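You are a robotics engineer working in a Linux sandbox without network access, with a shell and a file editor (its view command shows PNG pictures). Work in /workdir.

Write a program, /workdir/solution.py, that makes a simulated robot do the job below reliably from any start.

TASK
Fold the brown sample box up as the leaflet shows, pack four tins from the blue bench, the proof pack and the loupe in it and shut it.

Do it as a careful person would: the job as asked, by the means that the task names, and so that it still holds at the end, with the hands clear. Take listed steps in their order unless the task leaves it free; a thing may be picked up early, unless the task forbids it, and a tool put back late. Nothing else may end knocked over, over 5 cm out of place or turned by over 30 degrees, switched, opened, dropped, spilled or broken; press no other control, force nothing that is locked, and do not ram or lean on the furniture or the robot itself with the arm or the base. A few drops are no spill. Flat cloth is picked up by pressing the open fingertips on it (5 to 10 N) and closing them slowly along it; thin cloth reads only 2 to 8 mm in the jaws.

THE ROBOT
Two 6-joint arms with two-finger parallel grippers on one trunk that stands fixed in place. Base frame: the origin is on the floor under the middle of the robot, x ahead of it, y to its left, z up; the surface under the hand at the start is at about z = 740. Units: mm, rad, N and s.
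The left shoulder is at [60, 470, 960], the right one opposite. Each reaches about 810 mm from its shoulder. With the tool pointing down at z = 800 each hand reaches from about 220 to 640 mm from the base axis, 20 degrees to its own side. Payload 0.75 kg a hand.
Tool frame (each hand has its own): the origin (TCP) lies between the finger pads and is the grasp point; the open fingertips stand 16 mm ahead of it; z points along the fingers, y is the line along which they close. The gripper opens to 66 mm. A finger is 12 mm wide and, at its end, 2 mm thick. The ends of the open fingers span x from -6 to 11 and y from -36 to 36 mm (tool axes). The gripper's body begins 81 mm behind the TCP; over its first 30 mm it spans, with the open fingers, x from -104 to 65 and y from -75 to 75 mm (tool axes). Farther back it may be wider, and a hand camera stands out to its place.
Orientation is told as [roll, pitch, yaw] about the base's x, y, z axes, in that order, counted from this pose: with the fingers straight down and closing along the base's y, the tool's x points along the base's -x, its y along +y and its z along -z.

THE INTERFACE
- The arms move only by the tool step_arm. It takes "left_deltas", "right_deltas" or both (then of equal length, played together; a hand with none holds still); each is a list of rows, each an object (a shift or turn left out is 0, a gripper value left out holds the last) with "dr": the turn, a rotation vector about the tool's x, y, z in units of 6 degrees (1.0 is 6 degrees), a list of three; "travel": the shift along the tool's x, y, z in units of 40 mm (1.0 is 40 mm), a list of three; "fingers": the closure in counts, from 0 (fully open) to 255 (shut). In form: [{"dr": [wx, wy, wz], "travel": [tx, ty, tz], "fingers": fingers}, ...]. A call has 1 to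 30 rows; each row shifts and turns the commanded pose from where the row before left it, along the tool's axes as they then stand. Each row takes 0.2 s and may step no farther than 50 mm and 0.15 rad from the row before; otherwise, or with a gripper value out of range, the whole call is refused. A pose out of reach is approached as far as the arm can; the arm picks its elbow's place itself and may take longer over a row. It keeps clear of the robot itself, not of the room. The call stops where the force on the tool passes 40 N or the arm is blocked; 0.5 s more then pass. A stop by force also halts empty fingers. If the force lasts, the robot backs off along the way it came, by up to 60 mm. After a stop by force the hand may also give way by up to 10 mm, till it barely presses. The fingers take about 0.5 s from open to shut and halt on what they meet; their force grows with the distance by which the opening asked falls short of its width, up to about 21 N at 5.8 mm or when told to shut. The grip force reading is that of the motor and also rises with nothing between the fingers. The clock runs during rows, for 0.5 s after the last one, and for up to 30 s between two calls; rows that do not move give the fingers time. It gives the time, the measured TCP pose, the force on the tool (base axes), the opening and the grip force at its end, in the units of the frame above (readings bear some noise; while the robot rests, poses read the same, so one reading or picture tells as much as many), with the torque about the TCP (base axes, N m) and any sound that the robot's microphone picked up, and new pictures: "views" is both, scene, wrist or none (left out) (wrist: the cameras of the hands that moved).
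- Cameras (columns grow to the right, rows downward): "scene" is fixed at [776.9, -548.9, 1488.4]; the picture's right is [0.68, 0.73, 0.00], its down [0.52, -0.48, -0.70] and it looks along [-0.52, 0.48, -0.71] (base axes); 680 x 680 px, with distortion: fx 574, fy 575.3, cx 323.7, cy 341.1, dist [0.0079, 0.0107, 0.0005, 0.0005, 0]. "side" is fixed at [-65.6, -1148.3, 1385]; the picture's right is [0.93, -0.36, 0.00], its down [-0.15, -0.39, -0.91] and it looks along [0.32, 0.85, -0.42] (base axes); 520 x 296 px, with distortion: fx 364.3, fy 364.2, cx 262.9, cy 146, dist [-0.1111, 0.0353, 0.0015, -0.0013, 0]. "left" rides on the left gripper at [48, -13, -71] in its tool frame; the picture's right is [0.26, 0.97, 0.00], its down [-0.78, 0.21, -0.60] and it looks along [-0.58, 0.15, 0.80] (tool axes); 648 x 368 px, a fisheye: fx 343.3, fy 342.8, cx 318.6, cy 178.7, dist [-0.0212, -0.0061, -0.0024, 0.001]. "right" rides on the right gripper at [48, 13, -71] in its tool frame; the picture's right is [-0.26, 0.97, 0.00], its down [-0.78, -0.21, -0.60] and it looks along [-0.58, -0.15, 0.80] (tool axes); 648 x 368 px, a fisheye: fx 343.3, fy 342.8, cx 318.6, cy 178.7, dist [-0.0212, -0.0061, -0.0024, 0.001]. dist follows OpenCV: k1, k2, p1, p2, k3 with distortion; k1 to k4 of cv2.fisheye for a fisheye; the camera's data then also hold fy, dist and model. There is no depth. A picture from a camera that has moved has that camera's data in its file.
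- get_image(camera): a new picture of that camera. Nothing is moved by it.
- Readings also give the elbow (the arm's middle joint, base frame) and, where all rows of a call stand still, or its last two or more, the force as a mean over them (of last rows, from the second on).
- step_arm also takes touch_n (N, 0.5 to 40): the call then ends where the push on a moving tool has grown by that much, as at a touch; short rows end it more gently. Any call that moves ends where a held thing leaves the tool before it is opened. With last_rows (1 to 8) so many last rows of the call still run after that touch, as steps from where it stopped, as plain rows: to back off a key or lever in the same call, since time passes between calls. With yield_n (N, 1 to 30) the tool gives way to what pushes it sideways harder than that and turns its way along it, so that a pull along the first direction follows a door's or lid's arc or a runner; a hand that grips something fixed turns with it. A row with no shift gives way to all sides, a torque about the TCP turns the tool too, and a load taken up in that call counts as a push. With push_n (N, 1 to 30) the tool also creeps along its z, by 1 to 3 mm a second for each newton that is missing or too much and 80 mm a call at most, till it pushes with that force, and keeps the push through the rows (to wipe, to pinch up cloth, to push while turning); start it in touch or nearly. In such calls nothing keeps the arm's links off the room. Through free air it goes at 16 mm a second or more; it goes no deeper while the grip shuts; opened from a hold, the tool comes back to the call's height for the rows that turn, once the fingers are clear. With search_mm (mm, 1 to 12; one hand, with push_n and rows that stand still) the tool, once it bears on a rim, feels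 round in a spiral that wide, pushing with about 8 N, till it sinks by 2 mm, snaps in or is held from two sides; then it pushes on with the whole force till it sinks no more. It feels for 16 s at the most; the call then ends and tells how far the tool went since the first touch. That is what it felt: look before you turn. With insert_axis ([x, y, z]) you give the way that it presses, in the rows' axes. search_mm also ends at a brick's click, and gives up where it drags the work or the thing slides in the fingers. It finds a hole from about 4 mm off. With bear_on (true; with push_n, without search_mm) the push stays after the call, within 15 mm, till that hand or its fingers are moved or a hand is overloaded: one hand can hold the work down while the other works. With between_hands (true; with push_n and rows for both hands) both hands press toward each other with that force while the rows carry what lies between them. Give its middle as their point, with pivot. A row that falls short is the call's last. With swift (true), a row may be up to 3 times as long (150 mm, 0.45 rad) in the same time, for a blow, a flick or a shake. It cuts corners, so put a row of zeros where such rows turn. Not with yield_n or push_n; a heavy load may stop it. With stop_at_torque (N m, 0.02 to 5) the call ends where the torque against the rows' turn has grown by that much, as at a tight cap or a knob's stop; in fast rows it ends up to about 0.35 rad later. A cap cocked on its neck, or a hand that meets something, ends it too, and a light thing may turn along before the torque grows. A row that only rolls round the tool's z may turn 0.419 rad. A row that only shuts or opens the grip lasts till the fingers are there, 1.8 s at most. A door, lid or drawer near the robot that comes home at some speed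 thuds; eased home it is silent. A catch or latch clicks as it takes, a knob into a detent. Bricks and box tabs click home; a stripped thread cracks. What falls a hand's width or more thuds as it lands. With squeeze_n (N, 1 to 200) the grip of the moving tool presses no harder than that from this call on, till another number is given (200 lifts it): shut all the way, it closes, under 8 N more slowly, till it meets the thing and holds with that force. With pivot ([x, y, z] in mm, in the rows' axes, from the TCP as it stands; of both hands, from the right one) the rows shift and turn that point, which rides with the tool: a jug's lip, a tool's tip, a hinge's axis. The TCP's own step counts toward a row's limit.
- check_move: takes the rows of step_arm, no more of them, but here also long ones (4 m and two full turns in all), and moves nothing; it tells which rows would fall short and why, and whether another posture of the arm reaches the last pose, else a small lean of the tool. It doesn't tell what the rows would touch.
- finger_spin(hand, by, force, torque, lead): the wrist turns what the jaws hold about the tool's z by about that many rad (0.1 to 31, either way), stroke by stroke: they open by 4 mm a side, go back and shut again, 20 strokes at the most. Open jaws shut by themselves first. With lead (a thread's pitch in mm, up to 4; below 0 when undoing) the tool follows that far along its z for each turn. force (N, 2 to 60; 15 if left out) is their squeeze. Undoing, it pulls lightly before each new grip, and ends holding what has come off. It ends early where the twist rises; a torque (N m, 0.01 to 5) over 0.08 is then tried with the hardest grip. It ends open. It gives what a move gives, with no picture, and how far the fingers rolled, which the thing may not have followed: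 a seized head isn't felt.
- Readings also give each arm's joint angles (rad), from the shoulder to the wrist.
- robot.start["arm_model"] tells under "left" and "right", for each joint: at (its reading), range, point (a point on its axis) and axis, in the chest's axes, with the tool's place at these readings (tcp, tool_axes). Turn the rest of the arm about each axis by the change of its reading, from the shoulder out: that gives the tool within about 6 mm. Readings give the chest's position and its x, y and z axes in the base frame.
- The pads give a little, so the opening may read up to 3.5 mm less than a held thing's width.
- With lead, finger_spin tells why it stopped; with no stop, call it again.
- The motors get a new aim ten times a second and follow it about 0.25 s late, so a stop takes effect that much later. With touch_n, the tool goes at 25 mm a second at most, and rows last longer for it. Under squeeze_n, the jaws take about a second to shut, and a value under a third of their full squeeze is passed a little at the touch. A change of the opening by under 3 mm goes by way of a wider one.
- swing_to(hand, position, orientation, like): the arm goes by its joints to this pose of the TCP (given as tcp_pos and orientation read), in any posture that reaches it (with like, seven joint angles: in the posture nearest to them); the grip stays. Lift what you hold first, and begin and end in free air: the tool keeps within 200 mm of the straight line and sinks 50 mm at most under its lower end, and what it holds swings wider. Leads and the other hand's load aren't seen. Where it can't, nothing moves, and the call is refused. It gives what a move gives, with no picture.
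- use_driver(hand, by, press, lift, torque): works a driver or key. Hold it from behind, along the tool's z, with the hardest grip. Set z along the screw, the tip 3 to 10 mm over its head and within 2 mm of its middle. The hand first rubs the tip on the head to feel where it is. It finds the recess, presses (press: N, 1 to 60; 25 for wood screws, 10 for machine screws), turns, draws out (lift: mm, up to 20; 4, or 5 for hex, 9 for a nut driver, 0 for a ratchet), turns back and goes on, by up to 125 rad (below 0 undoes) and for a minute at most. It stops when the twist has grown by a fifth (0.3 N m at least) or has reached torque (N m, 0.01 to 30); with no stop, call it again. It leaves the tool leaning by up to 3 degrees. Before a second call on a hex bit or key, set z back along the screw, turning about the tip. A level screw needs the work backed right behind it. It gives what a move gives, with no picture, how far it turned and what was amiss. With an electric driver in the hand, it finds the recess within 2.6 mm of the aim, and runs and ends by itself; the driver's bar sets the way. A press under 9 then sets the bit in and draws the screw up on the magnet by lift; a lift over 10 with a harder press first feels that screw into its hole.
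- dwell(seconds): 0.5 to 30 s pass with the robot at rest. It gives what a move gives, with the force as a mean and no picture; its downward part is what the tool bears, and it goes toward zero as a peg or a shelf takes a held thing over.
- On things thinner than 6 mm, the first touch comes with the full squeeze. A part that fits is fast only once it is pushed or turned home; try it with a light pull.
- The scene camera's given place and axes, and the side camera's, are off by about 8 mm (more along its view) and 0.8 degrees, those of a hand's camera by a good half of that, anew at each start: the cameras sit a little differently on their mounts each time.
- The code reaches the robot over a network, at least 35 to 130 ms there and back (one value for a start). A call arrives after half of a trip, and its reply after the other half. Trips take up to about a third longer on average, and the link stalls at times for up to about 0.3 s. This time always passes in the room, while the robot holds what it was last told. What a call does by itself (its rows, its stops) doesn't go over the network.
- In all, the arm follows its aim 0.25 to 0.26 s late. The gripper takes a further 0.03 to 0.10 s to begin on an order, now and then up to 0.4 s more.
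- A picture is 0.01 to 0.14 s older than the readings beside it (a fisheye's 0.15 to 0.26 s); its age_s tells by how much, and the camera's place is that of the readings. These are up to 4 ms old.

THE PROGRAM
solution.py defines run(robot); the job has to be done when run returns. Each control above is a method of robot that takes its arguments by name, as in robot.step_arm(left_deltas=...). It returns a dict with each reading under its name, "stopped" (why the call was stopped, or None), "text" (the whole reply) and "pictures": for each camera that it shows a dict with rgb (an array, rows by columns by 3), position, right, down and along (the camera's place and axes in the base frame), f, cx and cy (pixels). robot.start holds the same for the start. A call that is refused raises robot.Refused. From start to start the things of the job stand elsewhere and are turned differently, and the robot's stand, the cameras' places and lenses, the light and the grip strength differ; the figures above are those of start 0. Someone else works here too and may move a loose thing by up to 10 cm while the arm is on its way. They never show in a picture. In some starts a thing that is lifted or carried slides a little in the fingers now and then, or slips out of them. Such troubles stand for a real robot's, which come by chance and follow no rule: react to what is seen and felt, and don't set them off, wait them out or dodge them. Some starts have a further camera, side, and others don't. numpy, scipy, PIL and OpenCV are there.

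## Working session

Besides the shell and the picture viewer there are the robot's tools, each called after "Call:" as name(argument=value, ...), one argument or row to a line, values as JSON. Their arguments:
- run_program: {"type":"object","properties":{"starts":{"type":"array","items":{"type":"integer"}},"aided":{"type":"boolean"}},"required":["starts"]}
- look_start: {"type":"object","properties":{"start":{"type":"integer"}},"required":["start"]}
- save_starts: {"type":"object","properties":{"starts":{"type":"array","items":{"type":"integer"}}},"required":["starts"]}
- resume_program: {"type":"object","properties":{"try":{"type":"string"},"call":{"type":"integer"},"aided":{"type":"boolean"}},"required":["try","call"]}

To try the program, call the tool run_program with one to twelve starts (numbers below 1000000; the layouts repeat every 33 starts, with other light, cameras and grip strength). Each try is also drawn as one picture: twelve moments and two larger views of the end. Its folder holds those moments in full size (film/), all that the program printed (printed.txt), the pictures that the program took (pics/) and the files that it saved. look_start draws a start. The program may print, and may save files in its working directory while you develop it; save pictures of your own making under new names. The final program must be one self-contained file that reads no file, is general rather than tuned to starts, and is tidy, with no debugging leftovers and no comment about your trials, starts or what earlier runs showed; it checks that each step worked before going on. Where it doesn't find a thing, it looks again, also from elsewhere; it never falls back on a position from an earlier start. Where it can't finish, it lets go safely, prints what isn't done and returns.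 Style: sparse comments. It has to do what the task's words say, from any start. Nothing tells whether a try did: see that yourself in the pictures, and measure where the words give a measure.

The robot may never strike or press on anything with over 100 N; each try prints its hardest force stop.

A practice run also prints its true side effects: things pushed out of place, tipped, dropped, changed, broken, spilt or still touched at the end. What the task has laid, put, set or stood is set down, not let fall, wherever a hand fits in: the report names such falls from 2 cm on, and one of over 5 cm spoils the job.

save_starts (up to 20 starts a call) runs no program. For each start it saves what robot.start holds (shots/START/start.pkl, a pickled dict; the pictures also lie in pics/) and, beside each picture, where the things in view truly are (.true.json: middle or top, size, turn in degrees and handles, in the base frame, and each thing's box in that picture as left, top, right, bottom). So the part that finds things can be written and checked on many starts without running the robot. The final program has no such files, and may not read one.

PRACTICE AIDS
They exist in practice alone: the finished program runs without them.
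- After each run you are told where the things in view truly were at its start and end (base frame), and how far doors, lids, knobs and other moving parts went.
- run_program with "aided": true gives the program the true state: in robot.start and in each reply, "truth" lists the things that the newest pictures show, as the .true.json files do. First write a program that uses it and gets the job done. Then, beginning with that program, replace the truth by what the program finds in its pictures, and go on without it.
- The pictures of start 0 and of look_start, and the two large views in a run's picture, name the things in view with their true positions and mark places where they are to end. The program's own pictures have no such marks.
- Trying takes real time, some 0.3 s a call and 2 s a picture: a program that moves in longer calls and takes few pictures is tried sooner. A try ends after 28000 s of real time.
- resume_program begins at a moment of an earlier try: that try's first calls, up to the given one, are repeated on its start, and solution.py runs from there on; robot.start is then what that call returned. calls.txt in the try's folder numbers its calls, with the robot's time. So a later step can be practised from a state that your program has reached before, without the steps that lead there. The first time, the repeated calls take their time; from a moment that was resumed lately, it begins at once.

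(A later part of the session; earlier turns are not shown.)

View /workdir/view/a.png

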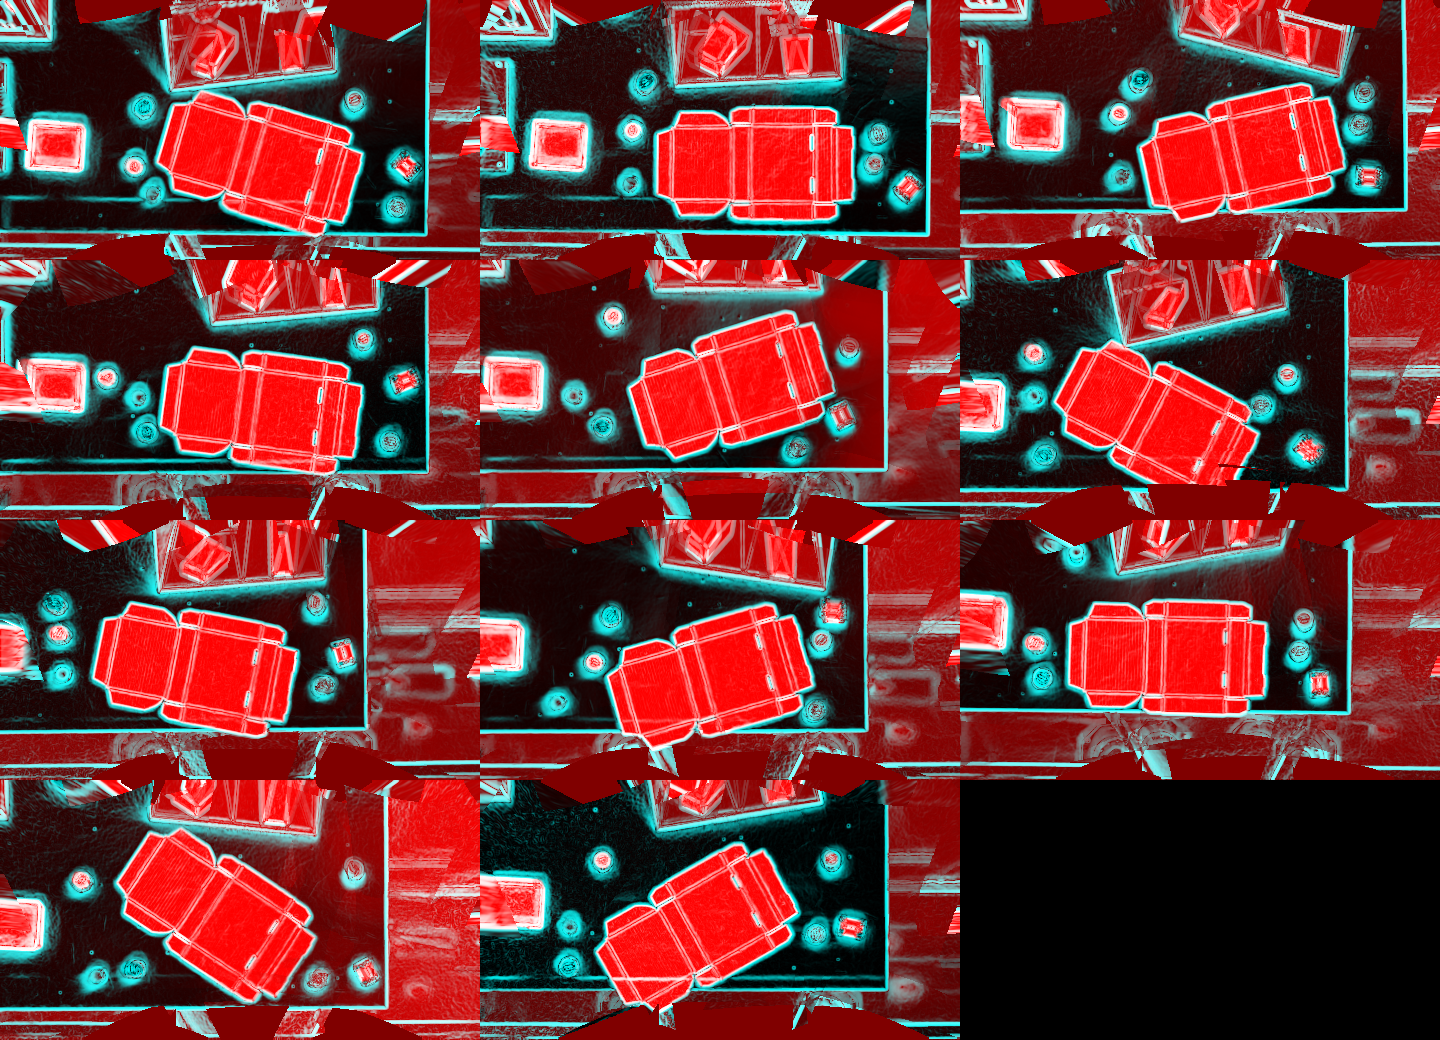

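```bash
cd /workdir && grep -n "pin(" exp/e1[012].py | head -5; grep -h -v "^ *\[" runs/025_start24/printed.txt | cut -c1-200 | head -24; cut -c1-200 runs/027_start24/printed.txt; cut -c1-250 runs/035_start24/printed.txt | head -5; grep -h "left the tool" runs/041_start24/calls.txt | cut -c1-300 | head -2
```

```text
21 60 r [114.4 -30.   32.8] at [115.7 -33.2  33.7] F [20  8 -4] w 66.0 box 407 -74 741 y-4 t0 rs=55
23 top r [ 67.  -30.   21.1] at [ 68.8 -30.6  23.9] F [15  7  1] w 66.0 box 407 -74 741 y-4 t0 rs=135
24 10 r [ 67.  -30.   21.1] at [ 67.5 -30.9  22.6] F [16  6  4] w 66.0 box 407 -74 741 y-4 t0 rbe=-8 rfe=-8 rs=139
25 16 r [ 67.  -30.   21.1] at [ 65.5 -31.1  20.8] F [11  1  9] w 66.0 box 407 -74 741 y-4 t0 rbe=-18 rfe=-18 rs=143
27 rest r [108.4 -30.   79.6] at [106.7 -30.6  75.7] F [ 1  0 -7] w 66.0 box 406 -75 741 y-4 t0 rbe=-15 rfe=-15 rs=88
40 60 r [-114.4  -30.    32.8] at [-121.8  -30.2   27.8] F [-14 -10   3] w 66.0 box 415 -73 741 y-2 t0 ls=42 rbe=-15 rs=88
42 top r [-67.  -30.   21.1] at [-68.9 -28.6  20.8] F [-9 -5 10] w 66.0 box 415 -72 741 y-2 t0 ls=135 rbe=-15 rs=88
43 10 r [-67.  -30.   21.1] at [-67.1 -28.6  19.1] F [-8 -1 14] w 66.0 box 415 -72 741 y-2 t0 lbe=-9 lfe=-9 ls=139 rbe=-15 rs=88
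45 rest r [-108.4  -30.    79.6] at [-108.8  -30.    76.8] F [ 0  1 -8] w 66.0 box 416 -72 741 y-2 t0 ls=84 rbe=-15 rs=88
48 ear r [-57.1 -65.2  10. ] at [-57.5 -67.6   7.1] F [-7 -8  2] w 66.0 box 416 -72 741 y-2 t0 lfe=113 ls=82 rbe=-15 rs=88
49 rest r [ -63.1 -112.1   70. ] at [ -62.6 -111.6   69. ] F [ 1  2 -7] w 66.0 box 416 -72 741 y-2 t0 lfe=56 rbe=-15 rs=88
52 ear r [ 57.1 -65.2  10. ] at [ 56.4 -68.9   6.4] F [-11  -8   2] w 66.0 box 416 -72 741 y-2 t0 rbe=-15 rfe=110 rs=89
53 rest r [  63.1 -112.1   70. ] at [  62.2 -112.6   67.1] F [ 1  1 -8] w 66.0 box 416 -72 741 y-2 t0 rbe=-15 rfe=55 rs=83
72 60 r [ -10.  -124.2   75.3] at [ -11.5 -119.9   74.1] F [-7 -9  1] w 66.0 box 418 -73 741 y-1 t0 fw=54 iw=10 lfe=73 rbe=-15 rfe=75 wt=12
73 top r [-10.  -84.4  85.6] at [-11.4 -83.9  83.2] F [ -9 -11   2] w 66.0 box 418 -73 741 y-1 t0 fw=82 iw=7 lfe=86 rbe=-15 rfe=87 wt=9
74  r [ -0. -85.  42.] at [  0.7 -85.1  41.6] F [-7 -9  3] w 10.5 box 418 -73 741 y-1 t0 fw=86 lfe=88 rbe=-15 rfe=88 wt=2
75  r [  -0.  -119.8   13.1] at [  -0.4 -122.4   11.9] F [-8 -7  7] w 9.5 box 418 -73 741 y-1 t0 fw=12 iw=9 lfe=56 rbe=-15 rfe=55 wt=86
77  r [  -0.  -108.8   30.7] at [  -0.6 -110.7   28.9] F [11  9 -5] w 9.2 box 418 -73 741 y-1 t0 fw=35 iw=2 lfe=59 rbe=-15 rfe=62 wt=56
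78 rest r [ -0. -95. 105.] at [ -1.3 -94.6 103.5] F [10  9 -4] w 30.3 box 418 -73 741 y-1 t0 fw=35 rbe=-15 rfe=62 wt=49
79  r [  -0. -125.   70.] at [  -1.7 -126.4   68.5] F [1 0 4] w 66.0 box 418 -73 741 y-1 t0 fw=35 lfe=59 rbe=-15 rfe=62 wt=49
80  r [ -0. -85.  76.] at [  1.1 -89.5  73.2] F [-9 -8  2] w 66.0 box 418 -73 741 y-1 t0 fw=56 iw=2 lfe=73 rbe=-15 rfe=76 wt=62
81  r [  0. -56.  70.] at [  1.3 -60.8  67.5] F [-8 -8  3] w 65.6 box 418 -73 741 y-1 t0 fw=77 iw=4 lfe=96 rbe=-15 rfe=94 wt=67
82  r [  0. -47.  58.] at [  1.4 -47.2  58.7] F [-3 -4  7] w 66.0 box 418 -73 741 y-1 t0 fw=88 iw=6 lfe=111 rbe=-15 rfe=107 wt=70
83  r [ -0. -46.  46.] at [  1.7 -44.7  47.7] F [-2 -1  7] w 66.0 box 418 -73 741 y-1 t0 fw=88 iw=8 lfe=98 rbe=-15 rfe=94 wt=85
(left the tool)
(left the tool)
89  r [  0. -56.   7.] at [  1.8 -56.9  10.7] F [-1 -1  7] w 25.5 2.0 box 419 -74 741 y-1 t0 fw=89 iw=59 lfe=90 rbe=-15 rfe=90 wt=98
90  r [ -0. -72.   7.] at [  1.5 -68.4  13. ] F [ 9 10 -4] w 16.0 25.4 box 419 -73 742 y-1 t0 fw=89 iw=91 lfe=90 rbe=-15 rfe=90 wt=77
91  r [ -0. -72.   7.] at [  1.8 -71.8  12.3] F [10 10 -4] w 8.5 20.4 box 419 -73 741 y-1 t0 fw=90 iw=109 lfe=90 rbe=-15 rfe=90 wt=71
92  r [ -0. -72.   7.] at [  2.1 -72.1  12.3] F [3 3 1] w 24.5 0.1 box 419 -73 741 y-1 t0 fw=90 iw=109 lfe=90 rbe=-15 rfe=90 wt=70
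93  r [ -0. -72.   7.] at [  1.9 -71.9  12.3] F [-1 -1  0] w 8.2 31.7 box 419 -73 742 y-1 t0 fw=90 iw=106 lfe=90 rbe=-15 rfe=90 wt=75
94  r [ -0. -72.   7.] at [  2.4 -72.1  12.3] F [2 3 0] w 24.1 0.1 box 419 -73 741 y-1 t0 fw=90 iw=102 lfe=90 rbe=-15 rfe=90 wt=77
95  r [ -0. -72.   7.] at [  2.1 -71.9  12.3] F [-2 -2  0] w 8.2 31.3 box 419 -73 742 y-1 t0 fw=90 iw=102 lfe=90 rbe=-15 rfe=90 wt=78
97  r [ -0. -72.   7.] at [  1.7 -71.5  12.3] F [-3 -2 -1] w 40.5 0.0 box 419 -73 741 y-1 t0 fw=90 iw=100 lfe=90 rbe=-15 rfe=90 wt=79
98  r [ -0. -50.  90.] at [ -0.6 -50.6  90.2] F [ 1  1 -6] w 66.0 0.1 box 419 -73 741 y-1 t0 fw=90 iw=100 lfe=90 rbe=-15 rfe=90 wt=79
[('lid flap', 0.0, [362.0, 271.0, 803.0]), ('lid', -3.6, [361.0, 177.0, 794.0])]
169  r [  0.  -82.2  15.7] at [ -0.4 -83.7  15.5] F [ 8  7 -5] w 8.5 31.5 box 358 -23 761 y-1 t14 fw=90 iw=90 lid=-4 ls=91 rbe=89 rs=91 wt=91
173  l [  0. 300.   8.] at [  1.1 300.8   6.3] F [-4  2  4] w 66.0 0.2 box 361 -20 741 y-2 t0 fw=90 iw=90 lfe=90 rfe=90 rs=91 wt=91
174 15 l [  0.  279.5  54.5] at [  1.8 284.   52.5] F [ 0  2 -8] w 66.0 0.7 box 361 -20 742 y-2 t0 fw=90 iw=90 lfe=90 lid=9 ls=91 rs=91 wt=91
0.0 8.6 0.8
```

```bash
cd /workdir && ls && ls src exp runs | head -150
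```

```text
dry.sh
exp
mk.sh
mock.py
mont.py
old
pics
runs
shots
solution.py
src
st.py
start0
util.py
v.py
view
exp:
D.pkl
bot0.py
dev.py
e10.py
e11.py
e12.py
e13.py
e14.py
e15.py
e16.py
e17.py
e18.py
e19.py
e2.py
e20.py
e21.py
e22.py
e23.py
e24.py
e25.py
e26.py
e3.py
e4.py
e5.py
e6.py
e7.py
e8.py
e9.py
fit0.py
fit1.py
fit2.py
fits.pkl
id.py
id2.py
id3.py
lid.py
m1.py
m2.py
off.py
s1.py
tips.pkl

runs:
003_start0
004_start24
005_start24
006_start24
006_start8
007_start24
008_start24
009_start24
010_start24
011_start24
012_start24
013_start24
014_start24
015_start24
016_start24
017_start24
018_start24
019_start24
020_start24
021_start24
022_start24
023_start24
024_start24
025_start24
026_start24
027_start24
028_start24
029_start24
030_start24
031_start24
032_start24
033_start24
034_start24
035_start24
036_start24
037_start24
038_start24
039_start24
040_start24
041_start24
042_start24
043_start24
044_start24
045_start24
046_start33
046_start34
046_start35
046_start36
046_start37
046_start38
046_start39
046_start40
046_start41
046_start42
046_start43

src:
arms.py
kin.py
sight.py
things.py
```

```bash
cd /workdir && cat src/kin.py src/arms.py
```

```text
import cv2
import numpy as np
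from scipy import ndimage, sparse
from scipy.sparse.csgraph import dijkstra
from scipy.spatial.transform import Rotation as Rot

HANDS = ('left', 'right')
SIGN = {'left': -1.0, 'right': 1.0}
DOWN = np.diag([-1.0, 1.0, -1.0])
X, Y, Z = np.eye(3)
UPPER, BEND, FORE, PALM = 305.9, 0.1965, 300.0, 199.8
Q_LOW = np.array([-3.05, -1.81, 0.04, -3.05, -1.83, -3.05])
Q_HIGH = np.array([3.05, 1.22, 3.10, 3.05, 2.19, 3.05])
FLEX = np.array([0, 0.3, 2, 7, 9, 5]) / 1000


def unit(v):
    v = np.asarray(v, float)
    return v / (np.linalg.norm(v, axis=-1, keepdims=True) + 1e-12)


def rot(vec):
    return cv2.Rodrigues(np.asarray(vec, float))[0]


def rotvec(m):
    return Rot.from_matrix(m).as_rotvec()


def wrap(a):
    return (a + np.pi) % (2 * np.pi) - np.pi


def shoulder(hand):
    return np.array([60.0, -470.0 * SIGN[hand], 960.0])


def chain(hand, q):
    """TCP position and axes, and each joint's point and axis."""
    s = SIGN[hand]
    o = shoulder(hand)
    a = rot(Z * s * q[0])
    elbow = o + a @ rot(Y * (q[1] + BEND)) @ Z * UPPER
    b = a @ rot(Y * (q[1] + q[2]))
    wrist = elbow + b @ Z * FORE
    c = b @ rot(Z * s * q[3])
    d = c @ rot(Y * q[4])
    points = np.array([o, o, elbow, wrist, wrist, wrist])
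    axes = np.array([Z * s, a @ Y, a @ Y, b @ Z * s, c @ Y, d @ Z * s])
    return wrist + d @ Z * PALM, d @ rot(Z * s * q[5]), points, axes


def inverse(hand, p, R, near=None):
    """Joint angles for a TCP pose, or None where it is out of reach."""
    s = SIGN[hand]
    w = p - R[:, 2] * PALM - shoulder(hand)
    r, dist = np.hypot(w[0], w[1]), np.linalg.norm(w)
    c = (dist ** 2 - UPPER ** 2 - FORE ** 2) / (2 * UPPER * FORE)
    if abs(c) >= 1:
        return None
    turn, knee = np.arctan2(w[1], w[0]), np.arccos(c)
    lean = np.arctan2(r, w[2]) - np.arctan2(FORE * np.sin(knee), UPPER + FORE * c)
    m = (rot(Z * turn) @ rot(Y * (lean + knee))).T @ R
    roll, spin = np.arctan2(m[1, 2], m[0, 2]), np.arctan2(m[2, 1], -m[2, 0])
    q = np.array([s * turn, lean - BEND, knee + BEND, s * roll, np.arccos(np.clip(m[2, 2], -1, 1)), s * spin])
    if near is not None:
        flipped = np.r_[q[:3], wrap(q[3] + np.pi), -q[4], wrap(q[5] + np.pi)]
        if np.abs(flipped - near).sum() < np.abs(q - near).sum():
            return flipped
    return q


def gravity(hand, q):
    """Rough torque of the arm's own weight about each joint, N m."""
    p, R, points, axes = chain(hand, q)
    o, elbow, wrist = points[0], points[2], points[3]
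    masses = ((1, 0.8, o + 0.68 * (elbow - o)), (2, 0.75, elbow + 0.63 * (wrist - elbow)),
              (5, 0.95, p + R @ [-8.0, 0.0, -110.0]))
    torque = np.zeros(6)
    for joint, kg, at in masses:
        torque[:joint + 1] += np.sum(np.cross(at - points, -Z * kg * 0.00981) * axes, 1)[:joint + 1]
    return torque


STIFFNESS = np.array([43.0, 230, 230, 78, 45, 10])
SAG = np.array([0, 2.0, 2.5, 6, 10, 0]) / 1000
LAG = np.array([2.4, 3.4, 6.2, 3.7, 2.7, 2.5]) / 1000
LAG_BY_LOAD = np.array([0, 1.35, 0, 0, 0, 0]) / 1000
TIP = np.array([2.5, 0.0, 16.0])


class Trouble(Exception):
    pass


def blend(a, b, t):
    return a[0] + (b[0] - a[0]) * t, a[1] @ rot(rotvec(a[1].T @ b[1]) * t)


def line(a, b, step=25.0, turn=0.11):
    n = int(max(1, np.ceil(np.linalg.norm(b[0] - a[0]) / step),
                np.ceil(np.linalg.norm(rotvec(a[1].T @ b[1])) / turn)))
    return [blend(a, b, (i + 1) / n) for i in range(n)]


class Arm:
    """One arm: 'aim' is what its motors were told, 'goal' the true pose that is meant."""

    def __init__(self, name, reply):
        self.name = name
        self.offset = np.zeros(6)
        self.mount = np.zeros(6)
        self.read(reply)
        self.asked = self.opening
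        self.halted()
        self.rest()

    def halted(self):
        q = inverse(self.name, *self.seen, near=self.q)
        self.aim = chain(self.name, q - SAG * gravity(self.name, q))[:2]
        self.push, self.stale = np.zeros(3), True

    def read(self, reply):
        self.seen = (np.array(reply[self.name + '_tcp_pos']),
                     Rot.from_euler('xyz', reply[self.name + '_orientation']).as_matrix() @ DOWN)
        self.q = np.delete(reply[self.name + '_joint angles'], 2)
        self.opening = reply[self.name + '_opening']
        self.force = np.array(reply[self.name + '_ft_force'])

    def rest(self):
        self.goal, self.q_goal = self.pose, self.q + self.offset
        self.lead, self.trim, self.push, self.want = np.zeros(6), np.zeros(3), np.zeros(3), np.zeros(3)

    @property
    def pose(self):
        p, R = chain(self.name, self.q + self.offset)[:2]
        return p + self.seen[0] - chain(self.name, self.q)[0], R

    @property
    def side_force(self):
        """The push across the fingers, told by how far the wrist's joints give way."""
        q = inverse(self.name, *self.seen, near=self.q)
        give = inverse(self.name, *self.aim, near=q) - q + SAG * gravity(self.name, q) - self.lead * LAG
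        p, R, points, axes = chain(self.name, q)
        levers = np.cross(axes, p + R @ TIP - points)[3:5] / 1000
        return np.linalg.lstsq(np.vstack([levers, R[:, 2]]), np.r_[(STIFFNESS * give)[3:5], 0], rcond=0.03)[0]

    def row(self, pose, opening=None):
        change = self.want - self.push
        self.push = self.push + change * min(1, 3 / (np.linalg.norm(change) + 1e-9))
        q = inverse(self.name, pose[0] + self.trim, pose[1], near=self.q_goal)
        if q is None or (q < Q_LOW).any() or (q > Q_HIGH).any():
            raise Trouble(f'out of the {self.name} arm\'s reach: {pose[0].round()}, {q}')
        load = gravity(self.name, q)
        lag = LAG + LAG_BY_LOAD * np.abs(load)
        self.lead = np.clip(self.lead + (q - self.q_goal) / 0.002, -1, 1)
        points, axes = chain(self.name, q)[2:]
        torque = np.cross(axes, pose[0] + pose[1] @ TIP - points) @ self.push / 1000
        p, R = chain(self.name, q - self.offset + self.lead * lag - SAG * load + torque / STIFFNESS)[:2]
        row = {'travel': (self.aim[1].T @ (p - self.aim[0]) / 40).tolist(),
               'dr': (rotvec(self.aim[1].T @ R) / np.radians(6)).tolist()}
        if opening is not None and abs(opening - self.asked) > 3.2:
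            self.asked = opening
            row['fingers'] = float(np.clip(255 * (1 - opening / 66), 0, 255))
        self.aim, self.goal, self.q_goal, self.stale = (p, R), pose, q, False
        return row


class Rig:
    def __init__(self, robot):
        self.robot = robot
        self.arms = {h: Arm(h, robot.start) for h in HANDS}
        self.reply = robot.start

    def take(self, reply):
        self.reply = reply
        for arm in self.arms.values():
            arm.read(reply)

    def follow(self, paths, opening=None, views=None, **options):
        """Play one pose a row for each hand named."""
        count = max(len(path) for path in paths.values())
        openings = opening if isinstance(opening, list) else [opening] * count
        first = 0
        while first < count:
            span = range(first, min(count, first + 30))
            rows = {}
            for hand, arm in self.arms.items():
                if hand in paths:
                    rows[hand + '_deltas'] = [arm.row(paths[hand][min(i, len(paths[hand]) - 1)], openings[i])
                                              for i in span]
                elif arm.stale or not np.allclose(arm.push, arm.want):
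                    rows[hand + '_deltas'] = [arm.row(arm.goal) for _ in span]
            if views and span[-1] == count - 1:
                rows['views'] = views
            self.take(self.robot.step_arm(**rows, **options))
            stop = self.reply['stopped']
            short = [str(v) for k, v in self.reply.items() if 'out of reach' in k]
            if stop:
                for arm in self.arms.values():
                    arm.halted()
            if stop and 'left the tool' in stop:
                print('(left the tool)')
                first = min(first + int(re.search(r'row (\d+)', stop)[1]), count - 1)
            elif stop or short:
                raise Trouble(stop or short[0])
            else:
                first += len(span)

    def move(self, hand, *poses, step=25.0, hold=0, **options):
        path, at = [], self.arms[hand].goal
        for pose in poses:
            path += line(at, pose, step)
            at = pose
        self.follow({hand: path + [at] * hold}, **options)

    def settle(self, hand, within=1.2):
        arm = self.arms[hand]
        for _ in range(3):
            miss = arm.goal[0] - arm.pose[0]
            if np.linalg.norm(miss) < within:
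                return
            arm.trim = np.clip(arm.trim + 0.8 * miss, -8, 8)
            self.move(hand, hold=1)

    def press(self, hand, force, **options):
        arm = self.arms[hand]
        arm.want = np.array(force, float)
        self.move(hand, hold=1 + int(np.linalg.norm(arm.want - arm.push) / 3), **options)
```

```bash
cd /workdir && cat src/sight.py
```

```text
BENCH, CARD = 740.0, 2.8
SIDE, END, EAR, WALL, LID, WING = 96.3, 81.5, 78.2, 45.0, 153.2, 92.1


def mirrored(half):
    return half + [(-u, v) for u, v in half[::-1]]


def panels():
    """The flat blank: name -> parent, a point of the crease, the way out from it, outline."""
    parts = {
        'base': (None, (0, 0), X, mirrored([(SIDE, -END), (SIDE, END)])),
        'front': ('base', (0, -END), -Y, mirrored([(95, -126.9), (95, -END)])),
        'top': ('front', (0, -126.9), -Y, mirrored([(93.2, -133.5), (93.5, -126.9)])),
        'inner': ('top', (0, -133.5), -Y, mirrored([(37, -174.9), (39.1, -177.8), (69.1, -177.8), (71, -174.8),
                                                   (90.4, -174.8), (93.2, -133.5)])),
        'back': ('base', (0, END), Y, mirrored([(95, END), (95, 126.5)])),
        'lid': ('back', (0, 126.5), Y, mirrored([(WING, 126.5), (WING, 279.4)])),
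        'flap': ('lid', (0, 279.7), Y, mirrored([(86.5, 279.4), (74.9, 314.6)]))}
    for s, name in ((1, 'far'), (-1, 'near')):
        def flip(outline):
            return [(s * u, v) for u, v in outline[::s]]
        parts[name + ' side'] = ('base', (s * SIDE, 0), s * X,
                                 flip([(SIDE, -EAR), (140.6, -EAR), (140.6, EAR), (SIDE, EAR)]))
        parts[name + ' front ear'] = (name + ' side', (0, -EAR), -Y, flip(
            [(98.5, -EAR), (98.5, -135.8), (128.7, -135.6), (138.7, -116.1), (138.6, -EAR)]))
        parts[name + ' back ear'] = (name + ' side', (0, EAR), Y, flip(
            [(138.6, EAR), (138.8, 110), (128.7, 129.8), (98.6, 129.8), (98.6, EAR)]))
        parts[name + ' wing'] = ('lid', (s * WING, 0), s * X, flip(
            [(WING, 131.5), (102.6, 135.4), (114.9, 147.9), (128.2, 171.7), (128.2, 257.1), (WING, 271.3)]))
    return parts


def rim_points(outline, step=4.0):
    """Points along an outline and the way out from each; none counts near a corner."""
    corners = np.c_[np.array(outline, float), np.zeros(len(outline))]
    points, normals = [], []
    for a, b in zip(corners, np.roll(corners, -1, 0)):
        length = np.linalg.norm(b - a)
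        for t in np.linspace(0, 1, int(length / step) + 1, endpoint=False):
            points.append(a + (b - a) * t)
            normals.append(np.cross(unit(b - a), Z) * (t > 0))
    return np.array(points), np.array(normals)


PANELS = panels()
NAMES = list(PANELS)
RIMS = [rim_points(PANELS[name][3]) for name in NAMES]
RIM_POINT, RIM_OUT = (np.concatenate(column) for column in zip(*RIMS))
RIM_PANEL = np.concatenate([np.full(len(rim[0]), i) for i, rim in enumerate(RIMS)])
CARRIED_BY = np.eye(len(NAMES))
for child in NAMES[1:]:
    CARRIED_BY[NAMES.index(child)] += CARRIED_BY[NAMES.index(PANELS[child][0])]


FINGER_SEEN = np.array([[7.3, 33.5, 15.5], [2.5, 39, 0]])
FINGER_HULL = np.array([(x, y, z) for z, xs, ys in ((17, (-7, 9), (-1, 4)), (-6, (-15, 16), (0, 14)),
                                                    (-29, (-22, 22), (2, 24)), (-54, (-30, 27), (4, 27)),
                                                    (-70, (-30, 28), (0, 43))) for x in xs for y in ys], float)


class Unknown:
    def __init__(self, spread, value=0.0):
        self.spread = np.array(spread, float)
        self.value = np.zeros(len(spread)) + value
        self.expected = self.value.copy()


def solve(terms):
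    """One Gauss-Newton step over terms of (what is missing, {unknown: slopes})."""
    unknowns = list({u: None for _, slopes in terms for u in slopes})
    ends = np.cumsum([0] + [len(u.value) for u in unknowns])
    where = {u: np.arange(a, b) for u, a, b in zip(unknowns, ends, ends[1:])}
    weight = np.concatenate([u.spread for u in unknowns]) ** -2
    normal, pull = np.diag(weight), weight * np.concatenate([u.expected - u.value for u in unknowns])
    for missing, slopes in terms:
        index, J = np.concatenate([where[u] for u in slopes]), np.hstack(list(slopes.values()))
        normal[np.ix_(index, index)] += J.T @ J
        pull[index] += J.T @ missing
    covariance = np.linalg.inv(normal)
    for u in unknowns:
        u.value += covariance[where[u]] @ pull
        u.doubt = np.sqrt(np.diag(covariance)[where[u]])


class Box:
    """Where the box lies (x, y, yaw) and how far each crease is folded."""

    def __init__(self, place):
        self.place = Unknown([100, 100, 0.5], place)
        self.folds = Unknown(np.full(len(NAMES), 1e-4))

    @property
    def frame(self):
        return np.r_[self.place.value[:2], BENCH], rot(Z * self.place.value[2])

    def __getitem__(self, name):
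        return np.degrees(self.folds.value[NAMES.index(name)])

    def expect(self, name, degrees, spread):
        i = NAMES.index(name)
        self.folds.value[i] = self.folds.expected[i] = np.radians(degrees)
        self.folds.spread[i] = np.radians(spread)

    def shape(self):
        """Rim points with their outward and face normals, and each crease's point and axis."""
        centre, turn = self.frame
        frames, creases = {None: (centre + Z * CARD / 2, turn)}, []
        for (name, (parent, at, out, _)), angle in zip(PANELS.items(), self.folds.value):
            (p, R), at, axis = frames[parent], np.r_[at, 0.0], np.cross(out, Z)
            folded = R @ rot(axis * angle)
            frames[name] = (p + R @ at - folded @ at, folded)
            creases.append((p + R @ at, R @ axis))
        p, R = (np.array([frames[name][k] for name in NAMES])[RIM_PANEL] for k in (0, 1))
        return (p + np.einsum('nij,nj->ni', R, RIM_POINT), np.einsum('nij,nj->ni', R, RIM_OUT), R[:, :, 2],
                np.array(creases))


class Camera:
    def __init__(self, joints=None):
        self.joints = joints
        self.mount = Unknown([4, 4, 6] + [0.005] * 3 if joints else [12] * 3 + [0.02] * 3)
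        self.card = None


class View:
    """A picture, and where its camera truly stood."""

    def __init__(self, camera, picture, arm=None):
        self.camera, self.picture = camera, picture
        self.rgb = cv2.GaussianBlur(np.asarray(picture['rgb'], np.float32), (0, 0), 0.7)
        self.given = (np.array(picture['position'], float),
                      Rot.from_matrix(np.c_[picture['right'], picture['down'], picture['along']]).as_matrix())
        self.hand = arm and (arm.name, arm.q + FLEX * gravity(arm.name, arm.q), arm.seen, chain(arm.name, arm.q)[0])
        self.slack = Unknown([0.5] * 3 + [0.002] * 3 if arm else [0.2] * 3 + [0.0004] * 3)
        self.opening = arm and arm.opening
        self.edges = self.tips = None
        self.place()
        self.colours()

    def place(self):
        p, R = self.given
        if self.hand:
            name, q, seen, modelled = self.hand
            tcp, axes, points, joints = chain(name, q + self.camera.joints.value)
            turn = axes @ seen[1].T
            self.tool = tcp + seen[0] - modelled, axes
            p, R = self.tool[0] + turn @ (p - seen[0]), turn @ R
            self.by_joints = np.r_[np.cross(joints, p - points).T, joints.T]
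        self.by_mount = np.kron(np.eye(2), R)
        shift = self.by_mount @ self.camera.mount.value + self.slack.value
        self.eye, self.axes = p + shift[:3], rot(shift[3:]) @ R

    def project(self, points):
        x, y, z = np.moveaxis((points - self.eye) @ self.axes, -1, 0)
        lens = self.picture
        k = lens.get('dist', np.zeros(5))
        if lens.get('model') == 'fisheye':
            r = np.hypot(x, y) + 1e-9
            t = np.arctan2(r, z)
            scale = t * np.polyval([k[3], k[2], k[1], k[0], 1], np.minimum(t * t, 1.7)) / r
            a, b = x * scale, y * scale
        else:
            x, y = np.clip(np.array([x, y]) / np.maximum(z, 1), -3, 3)
            r2 = np.minimum(x * x + y * y, 1.2)
            scale = np.polyval([k[4], k[1], k[0], 1], r2)
            a = x * scale + 2 * k[2] * x * y + k[3] * (r2 + 2 * x * x)
            b = y * scale + 2 * k[3] * x * y + k[2] * (r2 + 2 * y * y)
        return np.stack([lens['f'] * a + lens['cx'], lens.get('fy', lens['f']) * b + lens['cy']], -1)

    def colours(self):
        """Balance white on the card, and tell card (+1) from open background (-1) and from dark parts (0)."""
        log = np.log(self.rgb + 4)
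        warm, green, bright = log[..., 0] - log[..., 2], log @ np.float32([-0.5, 1, -0.5]), self.rgb.max(-1)
        if self.camera.card is None:
            near = sample(np.dstack([warm, green, bright]), self.project(grid(250, 560, -220, 300, 4, BENCH)))
            near = near[(near[..., 0] > 0.16) & (near[..., 0] < 0.9) & (near[..., 2] > 80)]
            self.camera.card = np.median(near, 0) if len(near) > 150 else None
        card = np.array([0.45, 0.035, 190]) if self.camera.card is None else self.camera.card
        warm, green = warm - card[0], green - card[1]
        cast, tint = card[0] - 0.4, card[1] - 0.03
        self.balanced = self.rgb * np.exp([-cast / 2, -tint, cast / 2]).astype(np.float32)
        is_card = (warm > -0.17 - 0.12 * (bright > 250)) & (warm < 0.3) & (np.abs(green) < 0.09) & (bright > 35)
        is_open = (warm < -0.3) & ((bright > 0.6 * card[2]) | (warm < -0.53) & (bright > 50))
        self.kind = is_card.astype(np.float32) - is_open

    def unhidden(self):
        clear = np.pad(np.ones(np.subtract(self.kind.shape, 6), np.float32), 3)
        for s in (-1, 1) if self.hand else ():
            finger = self.project(self.tool[0] + ((FINGER_HULL + Y * self.opening / 2) * [1, s, 1]) @ self.tool[1].T)
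            cv2.fillConvexPoly(clear, cv2.convexHull(finger.astype(np.int32)), 0)
        return clear

    def silhouette(self, box):
        points, _, faces, _ = box.shape()
        mask = np.zeros(self.kind.shape, np.uint8)
        for side in (-1, 0, 1):
            pixels = np.round(self.project(points + faces * side * CARD / 2) * 8).astype(np.int32)
            for i in range(len(NAMES)):
                cv2.fillPoly(mask, [pixels[RIM_PANEL == i]], 1, shift=3)
        return mask

    def find_edges(self, box, reach):
        """Seek the card's edge across the outline that the box should show, so many pixels either way."""
        points, outs, faces, _ = box.shape()
        pixels = self.project(points)
        along = unit(self.project(points + np.cross(faces, outs)) - pixels)
        across = along[:, ::-1] * [1, -1]
        across *= np.sign(np.sum(across * (self.project(points + outs) - pixels), 1))[:, None]
        side = np.sign(np.sum(across * (self.project(points + faces) - pixels), 1)) * CARD / 2
        side[points[:, 2] + faces[:, 2] * side < BENCH + 0.5] = 0
        pixels = self.project(points + faces * side[:, None])
        beyond = pixels[:, None] + across[:, None] * np.array([2.5, 4.5])[:, None]
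        index = np.flatnonzero(outs.any(1) & (sample(self.silhouette(box), beyond).max(1) == 0))
        steps = np.arange(-reach - 3, reach + 3.1, 0.5)
        lines = pixels[index, None] + across[index, None] * steps[:, None]
        kind, warm = sample(self.kind, lines), sample(self.balanced[..., 0] - self.balanced[..., 2], lines)
        drop = warm[:, 5:-7] - warm[:, 7:-5]
        score = drop * (kind[:, :-12] > 0.7) * (kind[:, 12:] < -0.7) / (1 + (steps[6:-6] / reach) ** 2)
        best, rows = np.clip(score.argmax(1), 1, drop.shape[1] - 2), np.arange(len(index))
        before, peak, after = (drop[rows, best + d] for d in (-1, 0, 1))
        found = steps[6:-6][best] + 0.25 * np.clip((after - before) / np.maximum(2 * peak - before - after, 1e-3), -1, 1)
        good = score[rows, best] > 4
        index = index[good]
        self.edges = box, index, side[index, None], pixels[index] + across[index] * found[good, None], across[index], reach

    def term(self, calibrate):
        box, index, side, hits, across, reach = self.edges
        points, _, faces, creases = box.shape()
        points = points[index] + faces[index] * side
        pixels = self.project(points)
        self.misses = np.sum((hits - pixels) * across, 1)
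        weight = 0.4 / np.sqrt(1 + (self.misses / max(0.6, reach / 6)) ** 2) / max(1, reach / 6)
        slope = np.stack([np.sum((self.project(points + 0.1 * e) - pixels) * across, 1) for e in (X, Y, Z)], 1)
        slope *= 10 * weight[:, None]
        by_eye = -np.c_[slope, np.cross(points - self.eye, slope)]
        swing = np.cross(creases[:, 1], points[:, None] - creases[:, 0])
        slopes = {self.slack: by_eye, box.place: np.c_[slope[:, :2], np.cross(points - box.frame[0], slope)[:, 2]],
                  box.folds: np.sum(swing * slope[:, None], 2) * CARRIED_BY[RIM_PANEL[index]]}
        if calibrate:
            slopes[self.camera.mount] = by_eye @ self.by_mount
            if self.hand:
                slopes[self.camera.joints] = by_eye @ self.by_joints
        return self.misses * weight, slopes

    def find_fingers(self, others):
        """The open fingers are what stays dark in all pictures of this camera."""
        usual = np.percentile([view.rgb.max(-1) for view in others], 70, 0)
        row, col = np.indices(usual.shape)
        self.tips = []
        for s in (-1, 1):
            tip, inner = self.project(self.tool[0] + (FINGER_SEEN * [1, s, 1]) @ self.tool[1].T)
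            near = np.hypot(col - tip[0], row - tip[1]) < 30
            dark = np.argwhere(near & (usual <= np.percentile(usual[near], [3, 70]).mean()))[:, ::-1]
            self.tips.append(dark[np.argsort(dark @ (tip - inner))[-5:]].mean(0))

    def tip_term(self):
        points = self.tool[0] + (FINGER_SEEN[0] * [[1, -1, 1], [1, 1, 1]]) @ self.tool[1].T
        pixels = self.project(points)
        misses = (self.tips - pixels).ravel()
        self.tip_misses = misses
        weight = 0.8 / np.sqrt(1 + (misses / 4) ** 4)
        slope = np.stack([self.project(points + 0.1 * e) - pixels for e in (X, Y, Z)], -1) * 10
        by_eye = -np.dstack([slope, np.cross(points[:, None] - self.eye, slope)]).reshape(4, 6)
        return misses * weight, {self.camera.mount: by_eye @ self.by_mount * weight[:, None]}

    def find_blank(self, cell=5.0):
        """The best match of the flat blank: its share of the full score, and its place."""
        plane = grid(-100, 950, -650, 650, cell, BENCH + CARD)
        seen, best = sample(self.kind, self.project(plane)), (-1, None)
        half = int(330 / cell)
        for yaw in np.radians(np.arange(-90, 91, 3)):
            corners = (RIM_POINT @ rot(Z * yaw).T)[:, :2] / cell + half
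            mask = np.zeros((2 * half + 1,) * 2, np.float32)
            for i in range(len(NAMES)):
                cv2.fillPoly(mask, [np.round(corners[RIM_PANEL == i] * 8).astype(np.int32)], 1, shift=3)
            _, score, _, (col, row) = cv2.minMaxLoc(cv2.matchTemplate(seen, mask / mask.sum(), cv2.TM_CCORR))
            if score > best[0]:
                best = score, np.r_[plane[row + half, col + half, :2], yaw]
        return best


def grid(x0, x1, y0, y1, cell, z):
    x, y = np.meshgrid(np.arange(x0, x1, cell), np.arange(y0, y1, cell))
    return np.dstack([x, y, np.full(x.shape, z)])


def sample(image, pixels):
    if not pixels.size:
        return np.zeros(pixels.shape[:2], np.float32)
    return cv2.remap(image, pixels.astype(np.float32), None, cv2.INTER_LINEAR)


def adjust(views, calibrate=False):
    for _ in range(2):
        solve([view.term(calibrate) for view in views] + [view.tip_term() for view in views if view.tips])
        for view in views:
            view.place()


def match(box, views, reaches, earlier=None):
    """Fit the box to new views; with a list of earlier ones, calibrate the cameras and arms on them all."""
    for reach in reaches:
        for view in views:
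            view.find_edges(box, reach if view.hand else max(3, reach / 2))
        adjust(views + (earlier or []), earlier is not None)


def align(view, seen, box):
    """Shift a view so that the blank, as seen in it, falls on the box."""
    centre, turn = box.frame[0], Z * (box.place.value[2] - seen[2])
    view.slack.value = np.r_[centre + rot(turn) @ (view.eye - np.r_[seen[:2], BENCH]) - view.eye, turn]
    view.place()
```

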